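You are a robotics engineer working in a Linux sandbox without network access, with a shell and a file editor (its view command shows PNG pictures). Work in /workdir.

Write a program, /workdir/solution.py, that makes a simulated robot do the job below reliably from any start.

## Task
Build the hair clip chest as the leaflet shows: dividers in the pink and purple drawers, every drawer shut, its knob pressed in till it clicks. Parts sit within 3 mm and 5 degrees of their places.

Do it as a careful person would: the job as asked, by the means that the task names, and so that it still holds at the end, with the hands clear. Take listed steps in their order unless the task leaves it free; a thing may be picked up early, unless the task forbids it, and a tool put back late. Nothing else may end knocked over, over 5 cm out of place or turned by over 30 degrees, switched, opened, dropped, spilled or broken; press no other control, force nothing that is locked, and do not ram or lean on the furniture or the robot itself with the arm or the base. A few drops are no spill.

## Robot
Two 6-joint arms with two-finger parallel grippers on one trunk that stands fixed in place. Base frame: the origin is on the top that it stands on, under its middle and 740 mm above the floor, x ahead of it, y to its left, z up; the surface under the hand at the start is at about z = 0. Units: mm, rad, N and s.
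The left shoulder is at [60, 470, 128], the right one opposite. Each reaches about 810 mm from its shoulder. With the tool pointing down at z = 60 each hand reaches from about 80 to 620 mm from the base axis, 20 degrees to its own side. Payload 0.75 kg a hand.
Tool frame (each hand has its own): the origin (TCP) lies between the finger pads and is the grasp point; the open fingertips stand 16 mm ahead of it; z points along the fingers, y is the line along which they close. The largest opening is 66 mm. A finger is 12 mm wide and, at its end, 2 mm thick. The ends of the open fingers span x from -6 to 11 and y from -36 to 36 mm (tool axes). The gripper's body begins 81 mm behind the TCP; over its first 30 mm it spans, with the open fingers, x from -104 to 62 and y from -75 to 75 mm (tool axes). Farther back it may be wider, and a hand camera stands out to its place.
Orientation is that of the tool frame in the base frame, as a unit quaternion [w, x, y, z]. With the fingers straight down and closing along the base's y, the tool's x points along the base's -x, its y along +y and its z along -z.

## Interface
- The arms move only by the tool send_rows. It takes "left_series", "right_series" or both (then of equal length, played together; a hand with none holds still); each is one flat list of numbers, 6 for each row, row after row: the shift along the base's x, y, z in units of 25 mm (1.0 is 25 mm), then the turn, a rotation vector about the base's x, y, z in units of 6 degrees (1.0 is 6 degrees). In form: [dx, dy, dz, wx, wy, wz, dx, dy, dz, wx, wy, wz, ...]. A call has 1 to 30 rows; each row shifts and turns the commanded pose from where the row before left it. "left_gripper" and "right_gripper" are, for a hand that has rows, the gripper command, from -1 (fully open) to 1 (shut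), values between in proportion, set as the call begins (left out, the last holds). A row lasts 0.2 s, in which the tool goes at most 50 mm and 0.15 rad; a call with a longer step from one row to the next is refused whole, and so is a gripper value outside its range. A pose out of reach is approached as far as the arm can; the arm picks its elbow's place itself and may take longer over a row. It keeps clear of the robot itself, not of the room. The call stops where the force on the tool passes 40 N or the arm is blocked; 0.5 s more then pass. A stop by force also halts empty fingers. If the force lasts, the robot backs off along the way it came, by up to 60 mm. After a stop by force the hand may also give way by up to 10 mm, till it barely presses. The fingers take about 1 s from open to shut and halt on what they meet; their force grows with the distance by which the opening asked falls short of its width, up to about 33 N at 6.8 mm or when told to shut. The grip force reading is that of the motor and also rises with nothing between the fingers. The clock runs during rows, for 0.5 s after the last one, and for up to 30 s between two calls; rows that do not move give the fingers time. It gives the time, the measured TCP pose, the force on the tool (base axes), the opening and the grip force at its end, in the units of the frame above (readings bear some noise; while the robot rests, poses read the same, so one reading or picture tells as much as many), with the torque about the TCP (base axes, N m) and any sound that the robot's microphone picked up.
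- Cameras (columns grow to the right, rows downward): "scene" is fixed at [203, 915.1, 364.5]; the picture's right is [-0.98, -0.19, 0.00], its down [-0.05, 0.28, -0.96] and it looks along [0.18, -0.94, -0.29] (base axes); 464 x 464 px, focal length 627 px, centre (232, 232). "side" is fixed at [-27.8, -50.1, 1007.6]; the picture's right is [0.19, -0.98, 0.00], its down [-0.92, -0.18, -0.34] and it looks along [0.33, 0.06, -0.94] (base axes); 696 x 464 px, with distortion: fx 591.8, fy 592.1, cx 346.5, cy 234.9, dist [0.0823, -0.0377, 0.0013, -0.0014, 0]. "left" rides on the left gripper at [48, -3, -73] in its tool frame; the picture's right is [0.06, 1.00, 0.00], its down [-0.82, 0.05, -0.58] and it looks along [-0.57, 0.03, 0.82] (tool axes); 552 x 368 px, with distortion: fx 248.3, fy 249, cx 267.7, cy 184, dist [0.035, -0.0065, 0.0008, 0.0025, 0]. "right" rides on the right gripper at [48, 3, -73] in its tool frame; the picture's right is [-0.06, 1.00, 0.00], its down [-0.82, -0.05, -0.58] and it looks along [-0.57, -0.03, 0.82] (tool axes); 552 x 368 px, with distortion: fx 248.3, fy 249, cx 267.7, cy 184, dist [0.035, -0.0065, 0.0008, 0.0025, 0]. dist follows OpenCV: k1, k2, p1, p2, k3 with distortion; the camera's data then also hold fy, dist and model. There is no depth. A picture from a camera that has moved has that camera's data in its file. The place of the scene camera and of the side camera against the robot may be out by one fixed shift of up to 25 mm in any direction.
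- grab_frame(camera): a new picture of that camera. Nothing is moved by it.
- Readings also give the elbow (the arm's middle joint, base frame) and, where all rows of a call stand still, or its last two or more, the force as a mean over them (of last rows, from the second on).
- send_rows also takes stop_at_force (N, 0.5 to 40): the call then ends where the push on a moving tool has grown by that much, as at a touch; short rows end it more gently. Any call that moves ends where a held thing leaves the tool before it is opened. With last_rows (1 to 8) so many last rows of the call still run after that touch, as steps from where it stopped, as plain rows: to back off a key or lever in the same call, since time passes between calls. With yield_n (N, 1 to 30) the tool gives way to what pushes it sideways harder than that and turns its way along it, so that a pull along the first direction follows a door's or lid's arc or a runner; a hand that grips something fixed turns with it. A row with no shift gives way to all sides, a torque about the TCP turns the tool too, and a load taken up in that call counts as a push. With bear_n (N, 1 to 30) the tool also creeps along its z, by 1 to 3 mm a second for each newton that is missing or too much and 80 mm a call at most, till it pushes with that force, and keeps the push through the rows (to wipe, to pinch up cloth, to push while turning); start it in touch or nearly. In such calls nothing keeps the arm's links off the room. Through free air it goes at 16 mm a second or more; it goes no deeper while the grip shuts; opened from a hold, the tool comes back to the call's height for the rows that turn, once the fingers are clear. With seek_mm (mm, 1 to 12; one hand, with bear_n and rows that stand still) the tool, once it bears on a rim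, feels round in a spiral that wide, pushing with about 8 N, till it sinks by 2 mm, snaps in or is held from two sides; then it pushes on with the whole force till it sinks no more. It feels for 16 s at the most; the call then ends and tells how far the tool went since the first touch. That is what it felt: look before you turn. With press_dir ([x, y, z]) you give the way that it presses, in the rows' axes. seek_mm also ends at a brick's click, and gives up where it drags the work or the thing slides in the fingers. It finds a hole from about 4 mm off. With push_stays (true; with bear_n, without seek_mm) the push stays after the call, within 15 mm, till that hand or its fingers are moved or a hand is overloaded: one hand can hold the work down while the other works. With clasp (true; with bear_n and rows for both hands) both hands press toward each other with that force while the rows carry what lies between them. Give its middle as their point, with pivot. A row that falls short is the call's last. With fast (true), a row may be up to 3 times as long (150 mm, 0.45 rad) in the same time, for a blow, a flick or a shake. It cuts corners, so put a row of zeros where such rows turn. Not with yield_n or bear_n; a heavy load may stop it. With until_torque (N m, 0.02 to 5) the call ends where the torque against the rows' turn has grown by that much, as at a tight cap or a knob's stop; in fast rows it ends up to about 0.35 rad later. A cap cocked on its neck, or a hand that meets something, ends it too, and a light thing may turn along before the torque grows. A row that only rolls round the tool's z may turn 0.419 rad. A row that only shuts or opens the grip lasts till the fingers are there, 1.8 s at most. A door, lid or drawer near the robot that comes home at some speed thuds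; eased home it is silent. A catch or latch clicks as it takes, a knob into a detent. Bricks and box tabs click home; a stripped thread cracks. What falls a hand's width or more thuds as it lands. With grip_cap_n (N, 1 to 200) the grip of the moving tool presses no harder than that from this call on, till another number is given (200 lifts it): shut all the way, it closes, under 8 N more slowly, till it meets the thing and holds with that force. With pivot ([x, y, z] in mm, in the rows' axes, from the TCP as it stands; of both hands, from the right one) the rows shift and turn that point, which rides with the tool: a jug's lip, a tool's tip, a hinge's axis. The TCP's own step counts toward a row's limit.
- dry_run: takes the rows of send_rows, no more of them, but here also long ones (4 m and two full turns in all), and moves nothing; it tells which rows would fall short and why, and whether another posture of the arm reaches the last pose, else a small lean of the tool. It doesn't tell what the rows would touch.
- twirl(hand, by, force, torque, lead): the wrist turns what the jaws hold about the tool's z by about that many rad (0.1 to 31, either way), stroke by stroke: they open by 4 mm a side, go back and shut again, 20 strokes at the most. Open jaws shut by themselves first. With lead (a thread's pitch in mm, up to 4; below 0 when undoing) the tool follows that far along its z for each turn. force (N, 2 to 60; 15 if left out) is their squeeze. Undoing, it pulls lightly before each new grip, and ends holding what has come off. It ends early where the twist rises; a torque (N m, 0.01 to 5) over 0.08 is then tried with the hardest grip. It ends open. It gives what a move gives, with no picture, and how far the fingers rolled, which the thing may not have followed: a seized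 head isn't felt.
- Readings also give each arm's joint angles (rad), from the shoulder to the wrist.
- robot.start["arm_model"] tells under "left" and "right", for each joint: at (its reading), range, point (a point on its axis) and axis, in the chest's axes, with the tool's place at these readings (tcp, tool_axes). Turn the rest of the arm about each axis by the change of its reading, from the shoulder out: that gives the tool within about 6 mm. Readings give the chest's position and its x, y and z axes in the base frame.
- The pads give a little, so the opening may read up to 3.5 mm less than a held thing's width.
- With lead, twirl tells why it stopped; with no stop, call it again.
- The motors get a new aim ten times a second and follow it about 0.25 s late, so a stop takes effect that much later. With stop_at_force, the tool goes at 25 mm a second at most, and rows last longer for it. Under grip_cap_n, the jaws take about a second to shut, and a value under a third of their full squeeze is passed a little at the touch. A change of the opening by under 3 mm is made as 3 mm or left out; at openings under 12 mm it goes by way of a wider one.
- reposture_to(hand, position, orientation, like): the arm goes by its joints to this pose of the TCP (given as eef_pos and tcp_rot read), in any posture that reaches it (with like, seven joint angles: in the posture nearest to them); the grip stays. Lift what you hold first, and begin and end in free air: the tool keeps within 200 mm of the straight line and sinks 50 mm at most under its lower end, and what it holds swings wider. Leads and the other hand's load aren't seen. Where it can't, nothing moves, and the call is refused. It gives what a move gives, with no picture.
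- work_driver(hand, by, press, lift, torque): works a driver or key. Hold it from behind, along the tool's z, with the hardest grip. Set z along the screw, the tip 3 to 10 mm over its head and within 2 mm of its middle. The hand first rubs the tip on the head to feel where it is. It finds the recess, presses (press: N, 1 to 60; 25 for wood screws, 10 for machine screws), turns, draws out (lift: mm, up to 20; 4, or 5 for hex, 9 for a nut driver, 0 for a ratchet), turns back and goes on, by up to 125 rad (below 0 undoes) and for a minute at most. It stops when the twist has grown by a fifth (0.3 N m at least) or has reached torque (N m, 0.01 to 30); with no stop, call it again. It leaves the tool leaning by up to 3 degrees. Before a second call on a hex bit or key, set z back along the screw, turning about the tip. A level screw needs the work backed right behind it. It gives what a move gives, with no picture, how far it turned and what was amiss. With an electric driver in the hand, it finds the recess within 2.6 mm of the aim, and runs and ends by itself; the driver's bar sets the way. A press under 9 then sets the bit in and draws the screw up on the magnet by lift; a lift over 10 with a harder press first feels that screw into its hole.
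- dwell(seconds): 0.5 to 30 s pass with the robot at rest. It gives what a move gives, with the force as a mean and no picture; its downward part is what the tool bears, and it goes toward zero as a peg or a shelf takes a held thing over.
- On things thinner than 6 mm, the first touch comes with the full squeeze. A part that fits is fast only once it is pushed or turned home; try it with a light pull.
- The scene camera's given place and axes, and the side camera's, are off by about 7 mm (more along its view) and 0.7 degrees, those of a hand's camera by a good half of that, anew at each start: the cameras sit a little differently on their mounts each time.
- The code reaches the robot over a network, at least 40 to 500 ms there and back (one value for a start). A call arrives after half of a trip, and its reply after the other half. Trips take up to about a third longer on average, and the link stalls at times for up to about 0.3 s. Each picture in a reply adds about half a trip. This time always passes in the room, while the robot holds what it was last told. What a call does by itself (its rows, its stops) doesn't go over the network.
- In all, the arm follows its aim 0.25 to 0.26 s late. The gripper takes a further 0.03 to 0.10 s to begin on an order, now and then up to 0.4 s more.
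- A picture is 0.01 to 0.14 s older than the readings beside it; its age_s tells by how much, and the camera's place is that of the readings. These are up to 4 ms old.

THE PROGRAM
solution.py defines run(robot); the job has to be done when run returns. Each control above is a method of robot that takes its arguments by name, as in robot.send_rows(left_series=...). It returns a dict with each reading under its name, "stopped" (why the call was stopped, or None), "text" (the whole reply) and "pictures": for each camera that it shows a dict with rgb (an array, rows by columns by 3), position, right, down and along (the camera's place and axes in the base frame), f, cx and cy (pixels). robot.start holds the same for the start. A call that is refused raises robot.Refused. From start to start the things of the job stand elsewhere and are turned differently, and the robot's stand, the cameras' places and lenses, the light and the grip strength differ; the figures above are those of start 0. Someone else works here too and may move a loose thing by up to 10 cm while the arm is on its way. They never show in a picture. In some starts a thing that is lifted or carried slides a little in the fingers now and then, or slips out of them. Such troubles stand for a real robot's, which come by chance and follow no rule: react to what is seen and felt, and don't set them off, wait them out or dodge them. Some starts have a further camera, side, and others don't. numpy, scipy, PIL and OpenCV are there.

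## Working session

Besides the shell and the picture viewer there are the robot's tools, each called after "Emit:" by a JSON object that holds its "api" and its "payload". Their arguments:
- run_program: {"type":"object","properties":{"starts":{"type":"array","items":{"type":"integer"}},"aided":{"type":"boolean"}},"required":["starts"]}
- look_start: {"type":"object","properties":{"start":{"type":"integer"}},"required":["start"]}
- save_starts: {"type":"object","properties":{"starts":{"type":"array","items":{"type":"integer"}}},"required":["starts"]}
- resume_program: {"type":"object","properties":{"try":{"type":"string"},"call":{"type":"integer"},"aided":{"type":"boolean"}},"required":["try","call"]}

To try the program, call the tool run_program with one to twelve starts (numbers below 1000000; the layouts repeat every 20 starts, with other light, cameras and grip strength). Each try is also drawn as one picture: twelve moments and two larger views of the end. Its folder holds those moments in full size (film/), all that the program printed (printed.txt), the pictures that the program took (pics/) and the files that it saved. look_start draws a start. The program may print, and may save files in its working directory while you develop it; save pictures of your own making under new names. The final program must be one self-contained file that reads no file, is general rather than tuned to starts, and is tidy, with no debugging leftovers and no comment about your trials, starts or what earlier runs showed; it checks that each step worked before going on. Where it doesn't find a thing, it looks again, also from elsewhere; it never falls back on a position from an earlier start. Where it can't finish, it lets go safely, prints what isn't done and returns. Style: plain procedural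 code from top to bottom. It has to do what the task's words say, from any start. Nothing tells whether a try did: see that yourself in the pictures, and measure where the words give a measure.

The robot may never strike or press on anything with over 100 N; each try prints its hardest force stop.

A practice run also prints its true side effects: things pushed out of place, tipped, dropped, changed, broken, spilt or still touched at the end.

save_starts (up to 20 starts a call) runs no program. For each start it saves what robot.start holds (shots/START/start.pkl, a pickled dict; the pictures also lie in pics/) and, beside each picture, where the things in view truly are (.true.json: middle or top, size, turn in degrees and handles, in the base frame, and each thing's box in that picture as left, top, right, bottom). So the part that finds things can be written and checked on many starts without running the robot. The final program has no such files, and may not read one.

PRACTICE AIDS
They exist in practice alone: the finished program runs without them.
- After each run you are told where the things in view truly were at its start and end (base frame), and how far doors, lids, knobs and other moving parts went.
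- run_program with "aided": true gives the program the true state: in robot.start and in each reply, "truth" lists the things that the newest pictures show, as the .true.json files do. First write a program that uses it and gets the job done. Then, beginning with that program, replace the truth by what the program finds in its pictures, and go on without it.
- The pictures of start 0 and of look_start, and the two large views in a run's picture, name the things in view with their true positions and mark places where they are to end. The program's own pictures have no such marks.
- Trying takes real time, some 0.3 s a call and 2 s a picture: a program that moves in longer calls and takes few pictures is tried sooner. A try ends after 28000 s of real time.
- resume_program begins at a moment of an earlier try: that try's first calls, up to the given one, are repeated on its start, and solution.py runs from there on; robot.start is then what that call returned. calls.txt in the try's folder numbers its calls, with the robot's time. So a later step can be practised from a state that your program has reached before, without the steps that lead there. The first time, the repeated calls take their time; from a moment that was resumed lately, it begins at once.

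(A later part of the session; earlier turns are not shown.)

```bash
cd /workdir; cat src/f_hands.py
```

```text
# ---------------------------------------------------------------- moving among the parts

PARK = dict(left=shift(250, 300, 230) @ DOWN, right=shift(270, -300, 230) @ DOWN)
BODY = np.array([(x, y, z) for x in np.linspace(-104, 62, 8) for y in np.linspace(-75, 75, 7) for z in (-81, -110)]
                + [(x, y, -62) for x in (30, 64) for y in (-21, 0, 21)]
                + [(x, y, z) for x in (-35, 35) for y in (-35, 35) for z in (-140, -170, -200)])


def other_hand(hand):
    return "left" if hand == "right" else "right"


def held(hand):
    return next((name for name, part in parts.items() if part["hand"] == hand), None)


def clashes(points, margin, but=None):
    """Whether any of the points comes within the margin of a known part."""
    for name in known():
        form, p = shape(parts[name]["kind"]), carry(inverse(where(name)), points)
        if name != but and ((p > form["low"] - margin) & (p < form["high"] + margin)).all(1).any():
            return True
    return False


def cramped(T, name):
    """Whether the gripper's body at T is too near the table, the robot's pole or any part but the one named."""
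    points = carry(T, BODY)
    near_pole = np.linalg.norm(points[:, :2], axis=1) < np.where(points[:, 2] < 120, 66, 25)
    return points[:, 2].min() < 13 or near_pole.any() or clashes(points, np.array([12, 12, 4]), name)


def stop_leaning(robot, hand):
    """Takes the hand off the chest if it holds that down."""
    arm = arms[hand]
    if arm["leaning"] is not None:
        push, arm["leaning"] = arm["leaning"], None
        bear(robot, hand, arm["q"], push, 0 * push)
        move(robot, hand, shift(z=35) @ tool(hand), pace=10)


def travel(robot, hand, goal):
    """Rises till all is clear, crosses by the joints so that the wrist turns the way it can, and comes down to the goal."""
    stop_leaning(robot, hand)
    here, name = tool(hand), held(hand)
    points = np.vstack([BODY, *finger_points(FINGER_HULLS[0], arms[hand]["width"])]
                       + ([carry(parts[name]["pose"], shape(parts[name]["kind"])["edges"][::5, :3])] if name else []))
    for height in np.arange(min(here[2, 3], goal[2, 3]), 330, 15):
        up, over = (shift(z=max(0.0, height - T[2, 3])) @ T for T in (here, goal))
        rise, end = line(hand, true_joints(hand), [up], 15.0), solve(hand, over)
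        if end is None:
            raise Trouble("a pose is out of reach")
        count = int(max(np.abs(end - rise[-1]).max() / 0.11, norm(over[:3, 3] - up[:3, 3]) / 28)) + 2
        across = []
        for f in (1 - np.cos(np.linspace(0, np.pi, count + 1)[1:])) / 4 + np.linspace(0, 0.5, count + 1)[1:]:
            between = rise[-1] + (end - rise[-1]) * f
            T = chain(hand, between)[0]
            raised = solve(hand, shift(z=max(0.0, height - T[2, 3])) @ T, between)
            across.append(between if raised is None else raised)
        swept = np.vstack([carry(chain(hand, q)[0], points) for q in rise[-1:] + across])
        if swept[:, 2].min() > 45 and not clashes(swept, np.array([25, 25, 18])):
            break
    drive(robot, hand, [readings_for(hand, q) for q in rise + across + line(hand, end, [goal], 15.0)])


def park(robot, hand):
    if norm(tool(hand)[:3, 3] - PARK[hand][:3, 3]) > 40:
        travel(robot, hand, PARK[hand])


def make_way(robot, hand, point):
    """Parks the other hand, unless that holds the chest down well away from the point."""
    other = other_hand(hand)
    if arms[other]["leaning"] is None or point[1] < tool(other)[1, 3] + 130:
        park(robot, other)


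def grasps(point, turns, leans):
    """Tool poses in a part's axes with the pads at the point, each with a cost: the first lean is the best."""
    return [(shift(*point) @ spin(Z, turn) @ spin(Y, -lean) @ DOWN @ pose(-PAD), abs(lean - leans[0]) / 100)
            for turn in turns for lean in leans]


def easiest(hand, options, *places):
    """The grasp that strains the arm least with the part at and just above these places, and its cost."""
    costs = [cost + strain(hand, *[shift(z=rise) @ T @ G for T in places for rise in (0, 45)]) for G, cost in options]
    return options[int(np.argmin(costs))][0], min(costs)


# ---------------------------------------------------------------- looking for parts

SURVEY_ROWS = (318, 200, 430)


def look_down(robot, hand, point, distance, leans=(0, 15, 30, 45)):
    """A picture from above with the point clear of the fingers, or None if the arm can't get there."""
    options = [(G @ shift(0.325 * distance - 17, 0, -distance), cost + 0.3 * (turn != 0)) for turn in (0, 40, -40, 80, -80)
               for G, cost in grasps((0, 0, 0), (turn,), leans)]
    costs = [cost + strain(hand, pose(point) @ G) for G, cost in options]
    if min(costs) == np.inf:
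        return None
    make_way(robot, hand, point)
    travel(robot, hand, pose(point) @ options[int(np.argmin(costs))][0])
    set_grip(robot, hand, 66)
    return look(robot, hand)


def survey(robot, rows, kind=None):
    """Looks the table over in rows, with each hand on its own side, till a part of the kind is found."""
    for hand in arms:
        park(robot, hand)
    for x in rows:
        for hand, lanes in (("left", (370, 215, 60)), ("right", (-60, -215, -370))):
            for y in lanes:
                view = look_down(robot, hand, (x, y, 0), 220, (-10, 5, 20, 35))
                if view:
                    take_stock(view)
                if kind and loose(kind):
                    return


def look_for(robot, hand, kind, point, distance):
    """Looks at a point, with the other hand if need be. Returns the parts of the kind that it makes out afresh."""
    view = look_down(robot, hand, point, distance) or look_down(robot, other_hand(hand), point, distance)
    if not view:
        return []
    for name in loose(kind):
        parts[name]["lost"] = share_in_view(view, name) > 0.7 and not sight(view, name, (0,))
    others = loose(kind)
    discover(view, [kind])
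    return [name for name in loose(kind) if name not in others]


def find(robot, hand, kind):
    """A loose part of the kind, freshly made out from close above. One that has strayed comes first."""
    for tries in range(6):
        seen = []
        if kind in strays:
            spot = strays.pop(kind)
            for ahead in (0, -90, 70):
                seen = seen or look_for(robot, hand, kind, spot + ahead * X, 240)
        if not loose(kind):
            survey(robot, SURVEY_ROWS, kind)
        if not loose(kind):
            break
        name = min(seen or loose(kind), key=lambda name: norm(where(name)[:2, 3] - (250, 0)))
        spot = np.mean(bounds(kind, where(name)), axis=0)
        lose(name)
        seen = look_for(robot, hand, kind, spot, max(130, 2.1 * norm(shape(kind)["high"][:2])) * (1 + 0.1 * tries))
        if seen:
            del strays[kind]
            return min(seen, key=lambda other: norm(where(other)[:3, 3] - spot))
    raise Trouble("no loose " + kind + " part is to be seen")


def sight_all(robot, hand, *names):
    """Takes a picture and measures the parts in it. Returns those that did not show."""
    view = look(robot, hand)
    return [name for name in names if not sight(view, name)]


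def must_see(robot, hand, *names):
    """Measures the parts, if need be again from higher up. A loose one that does not show counts as lost."""
    unseen = sight_all(robot, hand, *names)
    if unseen:
        move(robot, hand, shift(z=15) @ tool(hand), pace=8)
        unseen = sight_all(robot, hand, *unseen)
    for name in unseen:
        if not parts[name]["built"] and not parts[name]["hand"]:
            lose(name)
        raise Trouble(name + " is not where it was")


# ---------------------------------------------------------------- taking and placing

# Per kind: grasps, the width between the pads, and the opening on the way in.
GRIPS = dict(base=(grasps((0, 0, PLINTH + STOREY - 16), (90, -90), (0, 15, -15, 25, -25, 35, -35)), 6, 34),
             tier=(grasps((0, 0, STOREY - 14), (90,), (0, 10, 20, 30, 40)), 6, 30),
             top=(grasps((0, 0, 30), (180,), (-20, -30, -40)), 12, 30),
             divider=(grasps((0, 0, 25), (90,), (0, 10, 20, 30, 40)), 49, 62),
             knob=(grasps((0, 0, 16), (0,), (45, 52)), 15, 25),
             **dict.fromkeys(DRAWERS, (grasps((0, -34, 18), (90,), (0, 10, -10, 20)), 56, 66)))
# The like for shifting a part that lies too awkwardly for those.
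SPARE_GRIPS = dict(knob=(grasps((-2, 0, 16), (0,), (90, 70, 110, 52, 128)), 15, 25),
                   **dict.fromkeys(DRAWERS, (grasps((0, -44, 27), (0, 180), (0, 20, -20, 35, -35)), 6, 26)))
SIDE_STEPS = ((0, 0), (0, 0), (1, 0), (-1, 0), (0, 1), (0, -1), (1, 1), (-1, -1), (1, -1), (-1, 1), (2, 0), (-2, 0), (0, 2), (0, -2))


def grip_holds(hand):
    return -3.8 < arms[hand]["width"] - arms[hand]["gripped"] < 1.5


def choose_grasp(hands, name, options, *places):
    """The hand and the grasp that take a part to the places most easily, if need be by another of its like sides."""
    choices = [(np.inf, None, None, shift())]
    for side in LIKE_SIDES.get(parts[name]["kind"], [shift()]):
        T = where(name) @ side
        roomy = [(G, cost) for G, cost in options if abs((T @ G)[2, 1]) < 0.25 and not cramped(T @ G, name)]
        for hand in hands if roomy else ():
            G, cost = easiest(hand, roomy, T, *places)
            choices.append((cost, hand, G, side))
    _, hand, G, side = min(choices, key=lambda choice: choice[0])
    respin(name, side)
    return hand, G


def take_hold(hand, name, G):
    """Enters a part as held: the pads centre it and square it, and leave the rest as it stood."""
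    parts[name].update(origin=where(name), grasp=G, racked=False)
    G = nudge(G, step_to(G, inverse(where(name)) @ tool(hand)) * (1, 0, 1, 0, 1, 0))
    A = adjoint(G @ pose(PAD))
    put(name, inverse(G), A @ sigmas(np.array([1.0, 0.5, 1.0]), np.array([2.0, 2.0, 1.5])) @ A.T, hand=hand)


def pick(robot, hand, name, G, width, opening):
    """Looks at the part twice on the way in, grips it, checks the grip and lifts it, unless it is the base."""
    make_way(robot, hand, where(name)[:3, 3])
    travel(robot, hand, where(name) @ G @ shift(z=-65))
    set_grip(robot, hand, 66)
    must_see(robot, hand, name)
    set_grip(robot, hand, opening)
    move(robot, hand, where(name) @ G @ shift(z=-26), pace=12)
    must_see(robot, hand, name)
    goal = where(name) @ G
    arms[hand].update(way_out=[goal @ shift(z=-40)], gripped=width)
    move(robot, hand, goal @ shift(z=-20), goal, pace=7)
    miss = settle(robot, hand, goal, 0.9, PAD)
    log('  pick miss', name, step_to(tool(hand), goal) * [1, 1, 1, 57, 57, 57])
    if miss > 4.5:
        move(robot, hand, arms[hand]["way_out"].pop(), pace=8)
        raise Blocked("something is in the way of " + name)
    set_grip(robot, hand, 0)
    if not grip_holds(hand):
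        set_grip(robot, hand, opening)
        raise Trouble("the grip on " + name + " failed")
    take_hold(hand, name, G)
    arms[hand]["way_out"] = []
    if name != "base":
        move(robot, hand, shift(z=25) @ tool(hand), pace=6)


def spare_place(kind):
    """A free place before the chest where a drawer can stand or a knob can lie."""
    rest = shift(z=7.5) @ spin(Y, -90) @ spin(Z, 180) if kind == "knob" else shift()
    places = [where("base") @ shift(x, -150) @ rest for x in (0, -50, 50)]
    return min(places, key=lambda place: clashes(place[None, :3, 3], 25))


def shift_aside(robot, name):
    """Takes a part any way that it can be reached, and puts it down in the open."""
    kind = parts[name]["kind"]
    options, width, opening = SPARE_GRIPS.get(kind, ([], 0, 0))
    hand, G = choose_grasp(arms, name, options, spare_place(kind))
    if hand is None:
        raise Trouble(name + " is out of reach")
    pick(robot, hand, name, G, width, opening)
    set_down(robot, hand)


def fetch(robot, hand, kind, *places):
    """Finds a part of the kind that is to go to the places, picks it up and lifts it clear, unless the hand holds one."""
    options, width, opening = GRIPS[kind]
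    for other in arms:
        if held(other) and (other != hand or arms[other]["gripped"] != width):
            set_down(robot, other)
    for _ in range(3):
        if held(hand):
            return held(hand)
        name = find(robot, hand, kind)
        G = choose_grasp([hand], name, options, *places)[1]
        try:
            if G is None:
                raise Blocked("there is no room for the hand at " + name)
            pick(robot, hand, name, G, width, opening)
        except Blocked:
            shift_aside(robot, name)
    if not held(hand):
        raise Trouble("no " + kind + " part can be taken")
    return held(hand)


def holding(name, place):
    """The tool pose that has the held part at the place."""
    return place @ inverse(parts[name]["pose"])


def offset(name, place, point=(0, 0, 0)):
    """How far a point of the part is from where the place has it, in the place's axes."""
    return carry(inverse(place) @ where(name), point) - point


def line_up(robot, hand, name, mouth, way, side_step, point=(0, 0, 0)):
    """Brings the held part just before the mouth of its seat, or a step to the side of that.

    way is the direction that leads in, in the part's axes. Returns a function that gives the tool's pose with the
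    part so many mm in.
    """
    aside = 0.7 * np.array(side_step) @ [axis for axis in (X, Y, Z) if abs(axis @ way) < 0.5]
    settle(robot, hand, holding(name, mouth @ pose(aside - 2.5 * way)), 0.45, carry(parts[name]["pose"], point))
    before, stand = tool(hand), offset(name, mouth, point)
    log('  before', stand, turn_of(inverse(mouth) @ where(name)) * 57.3, aside)
    if norm(stand - aside + 2.5 * way) > 4.5:
        raise Trouble(name + " can't be lined up")
    return lambda depth: pose(mouth[:3, :3] @ (aside + depth * way - stand)) @ before


def work_in(robot, hand, name, at, way, watch, eye=None, point=(0, 0, 0), push=5.5, depth=2.2, force=0):
    """Pushes the held part into its seat, at least by the depth; at() is its pose at the mouth.

    Before each push the camera of the hand named eye measures the parts to watch.
    """
    for side_step in SIDE_STEPS:
        sight_all(robot, eye or hand, *watch)
        along, load = line_up(robot, hand, name, at(), way, side_step, point), force * at()[:3, :3] @ way
        press(robot, hand, tool(hand), along(push))
        log('  pressed', offset(name, at(), point))
        if force:
            bear(robot, hand, arms[hand]["q"], 0 * load, load)
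            log('  borne', offset(name, at(), point))
        if offset(name, at(), point) @ way > depth:
            return
        if force:
            bear(robot, hand, arms[hand]["q"], load, 0 * load)
        press(robot, hand, tool(hand), along(-4), pace=3)
    raise Trouble(name + " does not go in")


def set_down(robot, hand):
    """Puts the held part down: a drawer or a knob in the open, any other where it stood."""
    name, kind = held(hand), parts[held(hand)]["kind"]
    place = spare_place(kind) if kind in SPARE_GRIPS else parts[name]["origin"]
    goal = place @ parts[name]["grasp"]
    goal[2, 3] += max(0.0, place[2, 3] - (goal @ parts[name]["pose"])[2, 3])
    make_way(robot, hand, place[:3, 3])
    travel(robot, hand, shift(z=30) @ goal)
    press(robot, hand, shift(z=30) @ goal, goal, pace=5)
    set_grip(robot, hand, min(66, arms[hand]["width"] + 18))
    put(name, place, sigmas(3, 3))
    lose(name)
    move(robot, hand, tool(hand) @ shift(z=-50), pace=10)


def back_out(robot, hand):
    """Notes a dropped part, leaves the work the way the hand came, and makes sure of the arm's command."""
    arm, name = arms[hand], held(hand)
    way_out, arm["way_out"] = arm["way_out"], []
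    if name:
        take_readings(robot.dwell(seconds=1))
    if name and not grip_holds(hand):
        lose(name)
    if arm["leaning"] is None:
        move(robot, hand, *way_out or [shift(z=15) @ tool(hand)], pace=8)
        take_command(robot, hand)


def recover(robot, afresh):
    """After trouble: backs both hands out, trusts the filter less, and puts held parts down to begin afresh."""
    for hand, arm in arms.items():
        offsets = np.arange(arm["slot"], arm["slot"] + 6)
        belief["P"][offsets, offsets] += 0.003 ** 2
    for action in (back_out, set_down) if afresh else (back_out,):
        for hand in arms:
            try:
                if action is back_out or (held(hand) and parts[held(hand)]["kind"] != "divider"):
                    action(robot, hand)
            except (Trouble, robot.Refused) as trouble:
                print("Trouble:", trouble)
```

```bash
cd /workdir; cat src/g_steps.py
```

```text
# ---------------------------------------------------------------- the steps of the leaflet

def chest_spot():
    """Where both arms reach the chest, clear of the trays on either side, and the middle of the lane between those."""
    y = where("base")[1, 3]
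    edges = np.array([corner[1] for name in known() if name != "base" for corner in bounds(parts[name]["kind"], where(name))])
    right, left = edges[edges < y].max(initial=y - 200), edges[edges > y].min(initial=y + 200)
    y = min(max(0, right + 115), left - 133)
    return shift(346 + 0.22 * min(y, 0), y) @ spin(Z, -90 + 0.28 * min(y, 0)), (left + right) / 2


def base_route(hand, G, share):
    """The base's poses on the way to its spot. It makes a share of its turn in the lane, the way that the wrist can."""
    start, (spot, lane) = where("base"), chest_spot()
    ends = [solve(hand, T @ G) for T in (start, spot)]
    turn = 0.0
    if share == 1 and ends[0] is not None and ends[1] is not None:
        turn = np.degrees(ends[0][5] - ends[1][5]) * jacobian(hand, ends[0])[1][5, 5]
    turn = share * (turn + wrap(heading(spot) - heading(start) - turn))
    stops = [(lane, f) for f in (0, 1 / 3, 2 / 3, 1)] + [(spot[1, 3], 1)]
    return [start, shift(z=6) @ start] + [shift(spot[0, 3], y, start[2, 3] + 6) @ spin(Z, heading(start) + turn * f) for y, f in stops]


def plan_base():
    """The hand, the grasp and the share of the turn that take the base toward its spot with least strain."""
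    plans = []
    for G, cost in GRIPS["base"][0]:
        for hand in arms if not cramped(where("base") @ G, "base") else ():
            for share in (1, 0.5, 0):
                route = base_route(hand, G, share)
                poses = [T @ G for T in route] + [route[0] @ G @ shift(z=-65), shift(z=70) @ route[-1] @ G]
                plans.append((cost + 3 * (1 - share) + strain(hand, *poses) / 3, hand, G, share))
    best = min(plans, key=lambda plan: plan[0], default=[np.inf])
    if best[0] == np.inf:
        raise Trouble("the base is out of reach")
    return best[1:]


def slide_base(robot, hand, G, share):
    """Takes the base by its middle wall and leads it just over the table."""
    pick(robot, hand, "base", G, *GRIPS["base"][1:])
    route = base_route(hand, inverse(parts["base"]["pose"]), share)
    table = route[0][2, 3]
    try:
        press(robot, hand, *[holding("base", T) for T in route], pace=12)
        beyond = pose(np.clip(route[-1][:3, 3] - where("base")[:3, 3], -15, 15) * (X + Y)) @ route[-1]
        press(robot, hand, holding("base", route[-1]), holding("base", beyond), pace=5)
        press(robot, hand, holding("base", beyond), shift(z=table - where("base")[2, 3]) @ tool(hand), pace=5)
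        log('  base', offset("base", route[-1]), share, hand)
    finally:
        put("base", shift(*where("base")[:2, 3], table) @ spin(Z, heading(where("base"))),
            sigmas(np.array([3, 3, 1]), np.array([0.3, 0.3, 2])))
        set_grip(robot, hand, 40)
        move(robot, hand, shift(z=70) @ tool(hand))
    find(robot, hand, "base")


def place_base(robot):
    """Brings the base to where both arms reach it, with its front toward the robot."""
    find(robot, "left", "base")
    view = look_down(robot, "right", where("base")[:3, 3], 230)
    if view:
        sight(view, "base")
    for _ in range(3):
        spot = chest_spot()[0]
        slide_base(robot, *plan_base())
        log('  base end', offset("base", spot), where("base")[:3, 3], heading(where("base")))
        if norm(offset("base", spot)) < 14 and abs(wrap(heading(where("base")) - heading(spot))) < 8:
            break
    else:
        raise Trouble("the base does not follow")
    parts["base"]["built"] = True
    # The plinth tells the base from a tier, but its edges are too soft for fine work.
    edges = shape("base")["edges"]
    shape("base")["edges"] = edges[edges[:, 2] > PLINTH + 0.1]


def seat_on(storey):
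    """The pose of the tier or top that sits on the storey, in the storey's axes."""
    return shift(z=STOREY + PLINTH * (storey == "base"))


def drawer_place(storey, side):
    """A shut drawer's pose in the axes of its storey."""
    return shift(31.5 * side, -2.0, 3.5 + PLINTH * (storey == "base"))


def put_drawer(robot, colour, storey, side):
    """Slides a drawer in as far as the fingers let it go."""
    hand, rear = "right", (0, 47, 10)

    def at(out, up=0.0):
        return where(storey) @ drawer_place(storey, side) @ shift(0, -out, up)

    name = fetch(robot, hand, colour, at(110), at(30))
    travel(robot, hand, holding(name, at(125, 20)))
    must_see(robot, hand, name, storey)
    arms[hand]["way_out"] = [holding(name, at(105, 3))]
    move(robot, hand, holding(name, at(105, 3)), holding(name, at(99, 2.5)), pace=8)
    work_in(robot, hand, name, lambda: at(95, 2.5), Y, [storey, name], point=rear)
    press(robot, hand, *[holding(name, at(out, up)) for out, up in ((90, 2.5), (80, 2), (30, 2), (28, -0.5))], pace=5)
    log('  slid', offset(name, at(28), rear), turn_of(inverse(at(0)) @ where(name)) * 57.3)
    out = -offset(name, at(0))[1]
    if out > 38:
        raise Trouble(name + " sticks")
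    set_grip(robot, hand, 66)
    attach(name, storey, drawer_place(storey, side) @ shift(y=-out), sigmas(np.array([0.4, 2, 0.3]), 0.4))
    arms[hand]["way_out"] = []
    return name


def shut_drawer(robot, name, storey, side):
    """Pushes the drawer home with the fingertips."""
    hand = "right"
    tip = shift(0, -47, 17) @ spin(Z, 90) @ spin(Y, -25) @ DOWN @ shift(2.3, 0, -15.5)

    def at(out, up=0.0):
        return where(storey) @ drawer_place(storey, side) @ shift(0, -out, up)

    sight_all(robot, hand, storey, name)
    out = -offset(name, at(0))[1]
    move(robot, hand, shift(z=30) @ tool(hand), at(out + 12, 32) @ tip, at(out + 8) @ tip, pace=10)
    set_grip(robot, hand, 24)
    press(robot, hand, at(out + 8) @ tip, at(min(out, 8)) @ tip, at(-2.5) @ tip, at(-2.5) @ tip, pace=4)
    log('  home', step_to(at(0) @ tip, tool(hand)))
    attach(name, storey, drawer_place(storey, side), sigmas(np.array([0.4, 1.5, 0.3]), 0.3))
    above = [(tip @ spin(Y, 25 - lean), lean / 100) for lean in (0, 12, 25)]
    move(robot, hand, at(15) @ tip, at(15, 60) @ easiest(hand, above, at(15, 30))[0], pace=12)
    set_grip(robot, hand, 66)
    must_see(robot, hand, storey, name)
    log('  end', offset(name, at(0)), turn_of(inverse(at(0)) @ where(name)) * 57.3)
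    if offset(name, at(0))[1] < -2:
        raise Trouble(name + " is not shut")


def put_divider(robot, drawer, storey):
    """Leads a divider between the drawer's ribs and lets it slide down."""
    hand = "left"

    def at(z, forward=0):
        return where(drawer) @ shift(0, DIVIDER_PLACE[1, 3] - forward, z)

    name = fetch(robot, hand, "divider", at(12))
    travel(robot, hand, holding(name, at(52, 36)))
    must_see(robot, hand, storey, drawer, name)
    arms[hand]["way_out"] = [holding(name, at(48))]
    move(robot, hand, holding(name, at(48)), holding(name, at(38)), pace=6)
    work_in(robot, hand, name, lambda: at(DRAWER_HEIGHT), -Z, [storey, drawer, name], push=4.5)
    work_in(robot, hand, name, lambda: at(RIB_HEIGHT), -Z, [storey, drawer, name], depth=3)
    # The fingertips stay above the storey's walls, as they would wedge between those when they open.
    for _ in range(4):
        rise = (where(storey) @ seat_on(storey))[2, 3] + 2.5 - carry(tool(hand), FINGER_LINES.reshape(-1, 3))[:, 2].min()
        log('  rise', rise)
        if abs(rise) < 2:
            break
        press(robot, hand, tool(hand), shift(z=rise) @ tool(hand))
    sight_all(robot, hand, storey, drawer, name)
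    log('  in', offset(name, at(0)))
    if abs(offset(name, at(0))[1]) > 4 or offset(name, at(RIB_HEIGHT))[2] > -2:
        raise Trouble(name + " has missed its slot")
    set_grip(robot, hand, 53)
    attach(name, drawer, DIVIDER_PLACE, sigmas(np.array([0.7, 0.7, 3]), 1))
    arms[hand]["way_out"] = []
    return name


def divider_rise(robot, name, drawer, storey):
    """How high the divider stands over the drawer's floor, as seen from above; infinite if it does not show."""
    set_grip(robot, "left", 62)
    view = look(robot, "left")
    if not (sight(view, storey) and sight(view, drawer)):
        raise Trouble(drawer + " is not where it was")
    attach(name, drawer, DIVIDER_PLACE, sigmas(np.array([0.2, 0.2, 4]), 0.7))
    seen = sight(view, name, (0,))
    log('  end', seen, offset(name, where(drawer) @ DIVIDER_PLACE), turn_of(inverse(where(drawer)) @ where(name)) * 57.3)
    return offset(name, where(drawer) @ DIVIDER_PLACE)[2] if seen else np.inf


def seat_divider(robot, name, drawer, storey):
    """Checks that the divider stands on the drawer's floor, and presses it down if not."""
    hand = "left"
    above = shift(z=where(drawer)[2, 3] + 71 - tool(hand)[2, 3]) @ tool(hand)
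    move(robot, hand, above, pace=8)
    if divider_rise(robot, name, drawer, storey) > 2:
        tip = above.copy()
        tip[:3, 3] = carry(where(drawer) @ DIVIDER_PLACE, (0, 0, 28)) - tip[:3, :3] @ (3, 0, 15.5)
        set_grip(robot, hand, 16)
        move(robot, hand, shift(z=20) @ tip, pace=8)
        press(robot, hand, shift(z=20) @ tip, shift(z=-5) @ tip, pace=3)
        touch = tool(hand)[2, 3] - tip[2, 3]
        log('  touch', touch)
        move(robot, hand, above, pace=8)
        if divider_rise(robot, name, drawer, storey) > 3 and touch > 5.5:
            raise Trouble(name + " does not stand in its slot")
    attach(name, drawer, DIVIDER_PLACE, sigmas(0.4, 0.7))


def watch_seam(robot, storey):
    """Brings the right hand's camera to where it sees the storey's front and side, and what comes down on it."""
    hand, seat = "right", where(storey) @ seat_on(storey)
    stands = [seat @ shift(z=5) @ spin(Z, 180 - bearing) @ spin(Y, -60) @ DOWN @ pose(-PAD) @ shift(18, 0, -170)
              for bearing in (55, 48, 62, 69, 76, 41)]
    stand = stands[int(np.argmin([strain(hand, T, T @ shift(z=-50)) + 0.03 * k for k, T in enumerate(stands)]))]
    set_grip(robot, hand, 66)
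    travel(robot, hand, stand @ shift(z=-50))
    arms[hand]["way_out"] = [stand @ shift(z=-50)]
    move(robot, hand, stand)
    must_see(robot, hand, storey)


def gap_under(name, storey):
    """How high the highest corner of a tier or the top stands over its seat."""
    return max(offset(name, where(storey) @ seat_on(storey), (x, y, 0))[2] for x in (-64, 64) for y in (-46, 46))


def put_on(robot, kind, storey):
    """Presses a tier or the top onto the pegs of the storey below, while the other hand's camera watches."""
    hand = "left"

    def at(z):
        return where(storey) @ seat_on(storey) @ shift(z=z)

    name = fetch(robot, hand, kind, at(0))
    watch_seam(robot, storey)
    travel(robot, hand, holding(name, at(30)))
    must_see(robot, hand, name)
    must_see(robot, "right", storey, name)
    arms[hand]["way_out"] = [holding(name, at(22))]
    move(robot, hand, holding(name, at(22)), holding(name, at(11)), pace=6)
    work_in(robot, hand, name, lambda: at(6), -Z, [storey, name], eye="right", push=3, depth=3, force=14)
    bear(robot, hand, arms[hand]["q"], -8 * Z, -18 * Z)
    bear(robot, hand, arms[hand]["q"], -18 * Z, -2 * Z)
    sight_all(robot, "right", storey, name)
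    log('  home', offset(name, at(0)), turn_of(inverse(at(0)) @ where(name)) * 57.3, gap_under(name, storey))
    if gap_under(name, storey) > 2.5:
        raise Trouble(name + " does not go down")
    set_grip(robot, hand, 30)
    attach(name, storey, seat_on(storey), sigmas(0.3, 0.25))
    arms[hand]["way_out"] = []
    return name


def check_on(robot, name, storey):
    """Lifts the hand away and checks that the tier or the top stays on the storey."""
    move(robot, "left", shift(z=where(name)[2, 3] + 90 - tool("left")[2, 3]) @ tool("left"), pace=10)
    must_see(robot, "right", storey, name)
    log('  end', offset(name, where(storey) @ seat_on(storey)), gap_under(name, storey))
    if gap_under(name, storey) > 2.5:
        raise Trouble(name + " does not sit on " + storey)
    move(robot, "right", tool("right") @ shift(z=-50))
    arms["right"]["way_out"] = []


def hold_down(robot):
    """Sets the right hand's fingertips on the front of the top and leans on it, so that the chest stands firm."""
    hand = "right"
    if arms[hand]["leaning"] is not None:
        return

    def at(z):
        return where("top") @ shift(0, -24, 10 + z) @ spin(Z, 90) @ spin(X, 25) @ spin(Y, 15) @ DOWN @ shift(2.3, 0, -15.5)

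    park(robot, "left")
    set_grip(robot, hand, 66)
    travel(robot, hand, at(45))
    must_see(robot, hand, "top")
    set_grip(robot, hand, 0)
    move(robot, hand, at(6), pace=8)
    press(robot, hand, at(6), at(-3))
    push = -20 * Z - 3 * where("top")[:3, 1]
    reply = bear(robot, hand, arms[hand]["q"], push / 6, push)
    arms[hand]["leaning"] = push
    log('  held', step_to(at(0), tool(hand)), reply["right_ft_force"])


# Where the pin's tip is wiped to, about the hole as it is seen. Along x, the line of sight, that is least certain.
WIPES = ((0, 0), (-4, 0), (0, 0), (4, 0), (4, 2), (0, 2), (-4, 2), (-4, -2), (0, -2), (4, -2), (0, 0), (0, 0))


def hole(drawer, out):
    """The pose of a knob whose pin's tip is so far before the drawer's hole."""
    return where(drawer) @ shift(0, -47 - out, HOLE_HEIGHT) @ spin(X, 90) @ spin(Z, -70) @ shift(z=-0.7)


def ajar(drawer, storey):
    """How far the drawer stands out of its shut place."""
    return max(0.0, -offset(drawer, where(storey))[1] - 1.5)


def clicked():
    return any("snap" in sound or "click" in sound for sound in sounds)


def pin_depth(name, drawer):
    return -offset(name, hole(drawer, 0))[2]


def lead_pin(robot, name, drawer, storey):
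    """Sets the pin on the hole and wipes it about till it sinks in. A drawer that is ajar shuts on the way."""
    hand = "left"
    for _ in range(3):
        sight_all(robot, hand, storey, drawer, name)
        along, out = line_up(robot, hand, name, hole(drawer, 0), -Z, (0, 0)), ajar(drawer, storey)
        press(robot, hand, tool(hand), along(out + 1.5))
        loosen([drawer], sigmas(np.array([0, 0.5 + out / 4, 0]), 0))
        parts[drawer]["pose"] = where(drawer) @ shift(y=out)
        mouth, step = hole(drawer, 0), np.zeros(3)
        inward = -mouth[:3, 2]
        bear(robot, hand, arms[hand]["q"], 0 * inward, 5 * inward)
        for target in WIPES:
            log('  wipe', offset(name, mouth), target)
            if pin_depth(name, drawer) > 1.2 and not clicked():
                wipe(robot, hand, -unit(step), 8 * inward)
                log('  sunk', offset(name, mouth))
            if pin_depth(name, drawer) > 2.2 or clicked():
                return
            step = mouth[:3, :2] @ (target - offset(name, mouth)[:2])
            wipe(robot, hand, step, 5 * inward + 2 * unit(step))
        bear(robot, hand, arms[hand]["q"], 5 * inward, 0 * inward)
        press(robot, hand, tool(hand), along(out - 4.5), pace=3)
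    raise Trouble(name + " does not find its hole")


def press_home(robot, inward, most):
    """Presses ever harder along a line, with so many N at most, till the knob clicks."""
    hand, start, force = "left", tool("left"), 4
    q = arms[hand]["q"]
    while force < most and not clicked():
        gone = (tool(hand)[:3, 3] - start[:3, 3]) @ inward
        log('  push', force, gone)
        q = readings_for(hand, line(hand, true_joints(hand), [pose(inward * np.clip(gone + 1, 0, 3)) @ start], 50)[-1])
        bear(robot, hand, q, force * inward, (force + 4) * inward)
        force += 4
    log('  pushed', force, clicked())
    bear(robot, hand, q, force * inward, inward)


def beside(drawer, storey):
    """The shift that takes something before the drawer out to the chest's left."""
    return pose(where(storey)[:3, 0] * -(135 + offset(drawer, where(storey))[0]))


def insert_knob(robot, drawer, storey):
    """Brings a knob before the drawer from the side, presses it in and lets go."""
    hand = "left"
    name = fetch(robot, hand, "knob", hole(drawer, 0))
    hold_down(robot)
    before = holding(name, hole(drawer, 18))
    travel(robot, hand, beside(drawer, storey) @ before)
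    arms[hand]["way_out"] = [before, beside(drawer, storey) @ before]
    move(robot, hand, before)
    if drawer in sight_all(robot, hand, storey, drawer, name):
        raise Trouble(drawer + " is not where it was")
    move(robot, hand, holding(name, hole(drawer, 5)), pace=6)
    sounds.clear()
    lead_pin(robot, name, drawer, storey)
    press_home(robot, -hole(drawer, 0)[:3, 2], 20)
    if not clicked():
        sight_all(robot, hand, storey, drawer, name)
        log('  unclicked', pin_depth(name, drawer))
        if pin_depth(name, drawer) < 1.8:
            raise Trouble(name + " is not in its hole")
    attach(name, drawer, inverse(where(drawer)) @ hole(drawer, -4.9), sigmas(np.array([0.5, 0.5, 1.5]), 1))
    back = tool(hand) @ shift(z=-28)
    arms[hand]["way_out"] = [back, beside(drawer, storey) @ back]
    set_grip(robot, hand, 30)
    return name


def put_knob(robot, drawer, storey):
    """Fits the drawer's knob, and presses it with the fingertips if it has not clicked or the drawer has crept out."""
    hand = "left"
    name = next((name for name, part in parts.items() if part["kind"] == "knob" and part["carrier"] == drawer), None)
    if not held(hand):
        hold_down(robot)
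    if name:
        back = where(name) @ parts[name]["grasp"] @ shift(z=-28)
        set_grip(robot, hand, 30)
        travel(robot, hand, beside(drawer, storey) @ back)
        arms[hand]["way_out"] = [back, beside(drawer, storey) @ back]
    else:
        name = insert_knob(robot, drawer, storey)
    back, aside = arms[hand]["way_out"]
    move(robot, hand, back, pace=10)
    loosen([drawer, name], sigmas(np.array([0, 1.5, 0]), 0))
    if name in sight_all(robot, hand, storey, name) and not clicked():
        lose(name)
        raise Trouble(name + " has fallen out")
    out = ajar(drawer, storey)
    log('  end', offset(name, where(storey)), out)
    if out > 1.5 or not clicked():
        tip, inward = where(name) @ parts[name]["grasp"], -hole(drawer, 0)[:3, 2]
        tip[:3, 3] = carry(where(name), (0, 0, 20.2)) - tip[:3, :3] @ (6, 0, 15.5)
        near = pose(-5 * inward) @ tip
        set_grip(robot, hand, 0)
        move(robot, hand, near, pace=8)
        press(robot, hand, near, pose((out + 3) * inward) @ tip, pace=4)
        press_home(robot, inward, 28)
        press(robot, hand, tool(hand), near, back, pace=4)
    if not clicked():
        raise Trouble(name + " does not click")
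    move(robot, hand, aside)
    arms[hand]["way_out"] = []


# ---------------------------------------------------------------- the job

def attempt(robot, step, *arguments):
    """Carries a step out, trying again after trouble."""
    for tries_left in (4, 3, 2, 1, 0):
        try:
            return step(robot, *arguments)
        except (Trouble, robot.Refused) as trouble:
            print("Trouble:", trouble)
            log('TROUBLE', trouble)
            recover(robot, afresh=tries_left in (3, 1))
            if not tries_left:
                raise


def build(robot, to_do):
    """Goes through the leaflet, striking each finished stage off the list."""
    attempt(robot, survey, SURVEY_ROWS[:1])
    attempt(robot, place_base)
    storey, drawers = "base", []
    for colour in DRAWERS:
        pair = []
        for side in (-1, 1):
            pair.append(attempt(robot, put_drawer, colour, storey, side))
            attempt(robot, shut_drawer, pair[-1], storey, side)
        to_do.pop(0)
        if colour != "green":
            for drawer in pair:
                attempt(robot, seat_divider, attempt(robot, put_divider, drawer, storey), drawer, storey)
            to_do.pop(0)
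        drawers += [(drawer, storey) for drawer in reversed(pair)]
        below, storey = storey, attempt(robot, put_on, "top" if colour == "pink" else "tier", storey)
        attempt(robot, check_on, storey, below)
        to_do.pop(0)
    for drawer, storey in drawers:
        attempt(robot, put_knob, drawer, storey)
    to_do.pop(0)


def clear_hands(robot):
    for hand in arms:
        if held(hand):
            set_down(robot, hand)
    for hand in arms:
        park(robot, hand)


def run(robot):
    for state in (arms, parts, belief, strays, shapes, sounds):
        state.clear()
    set_up_arms(robot.start)
    set_up_filter(robot.start)
    to_do = ["purple drawers", "their dividers", "first tier", "green drawers", "second tier", "pink drawers",
             "their dividers", "top", "knobs"]
    try:
        for hand in arms:
            take_command(robot, hand)
        build(robot, to_do)
    except (Trouble, robot.Refused):
        print("Not done:", ", ".join(to_do))
    try:
        attempt(robot, clear_hands)
    except (Trouble, robot.Refused):
        print("The hands could not be cleared.")
```

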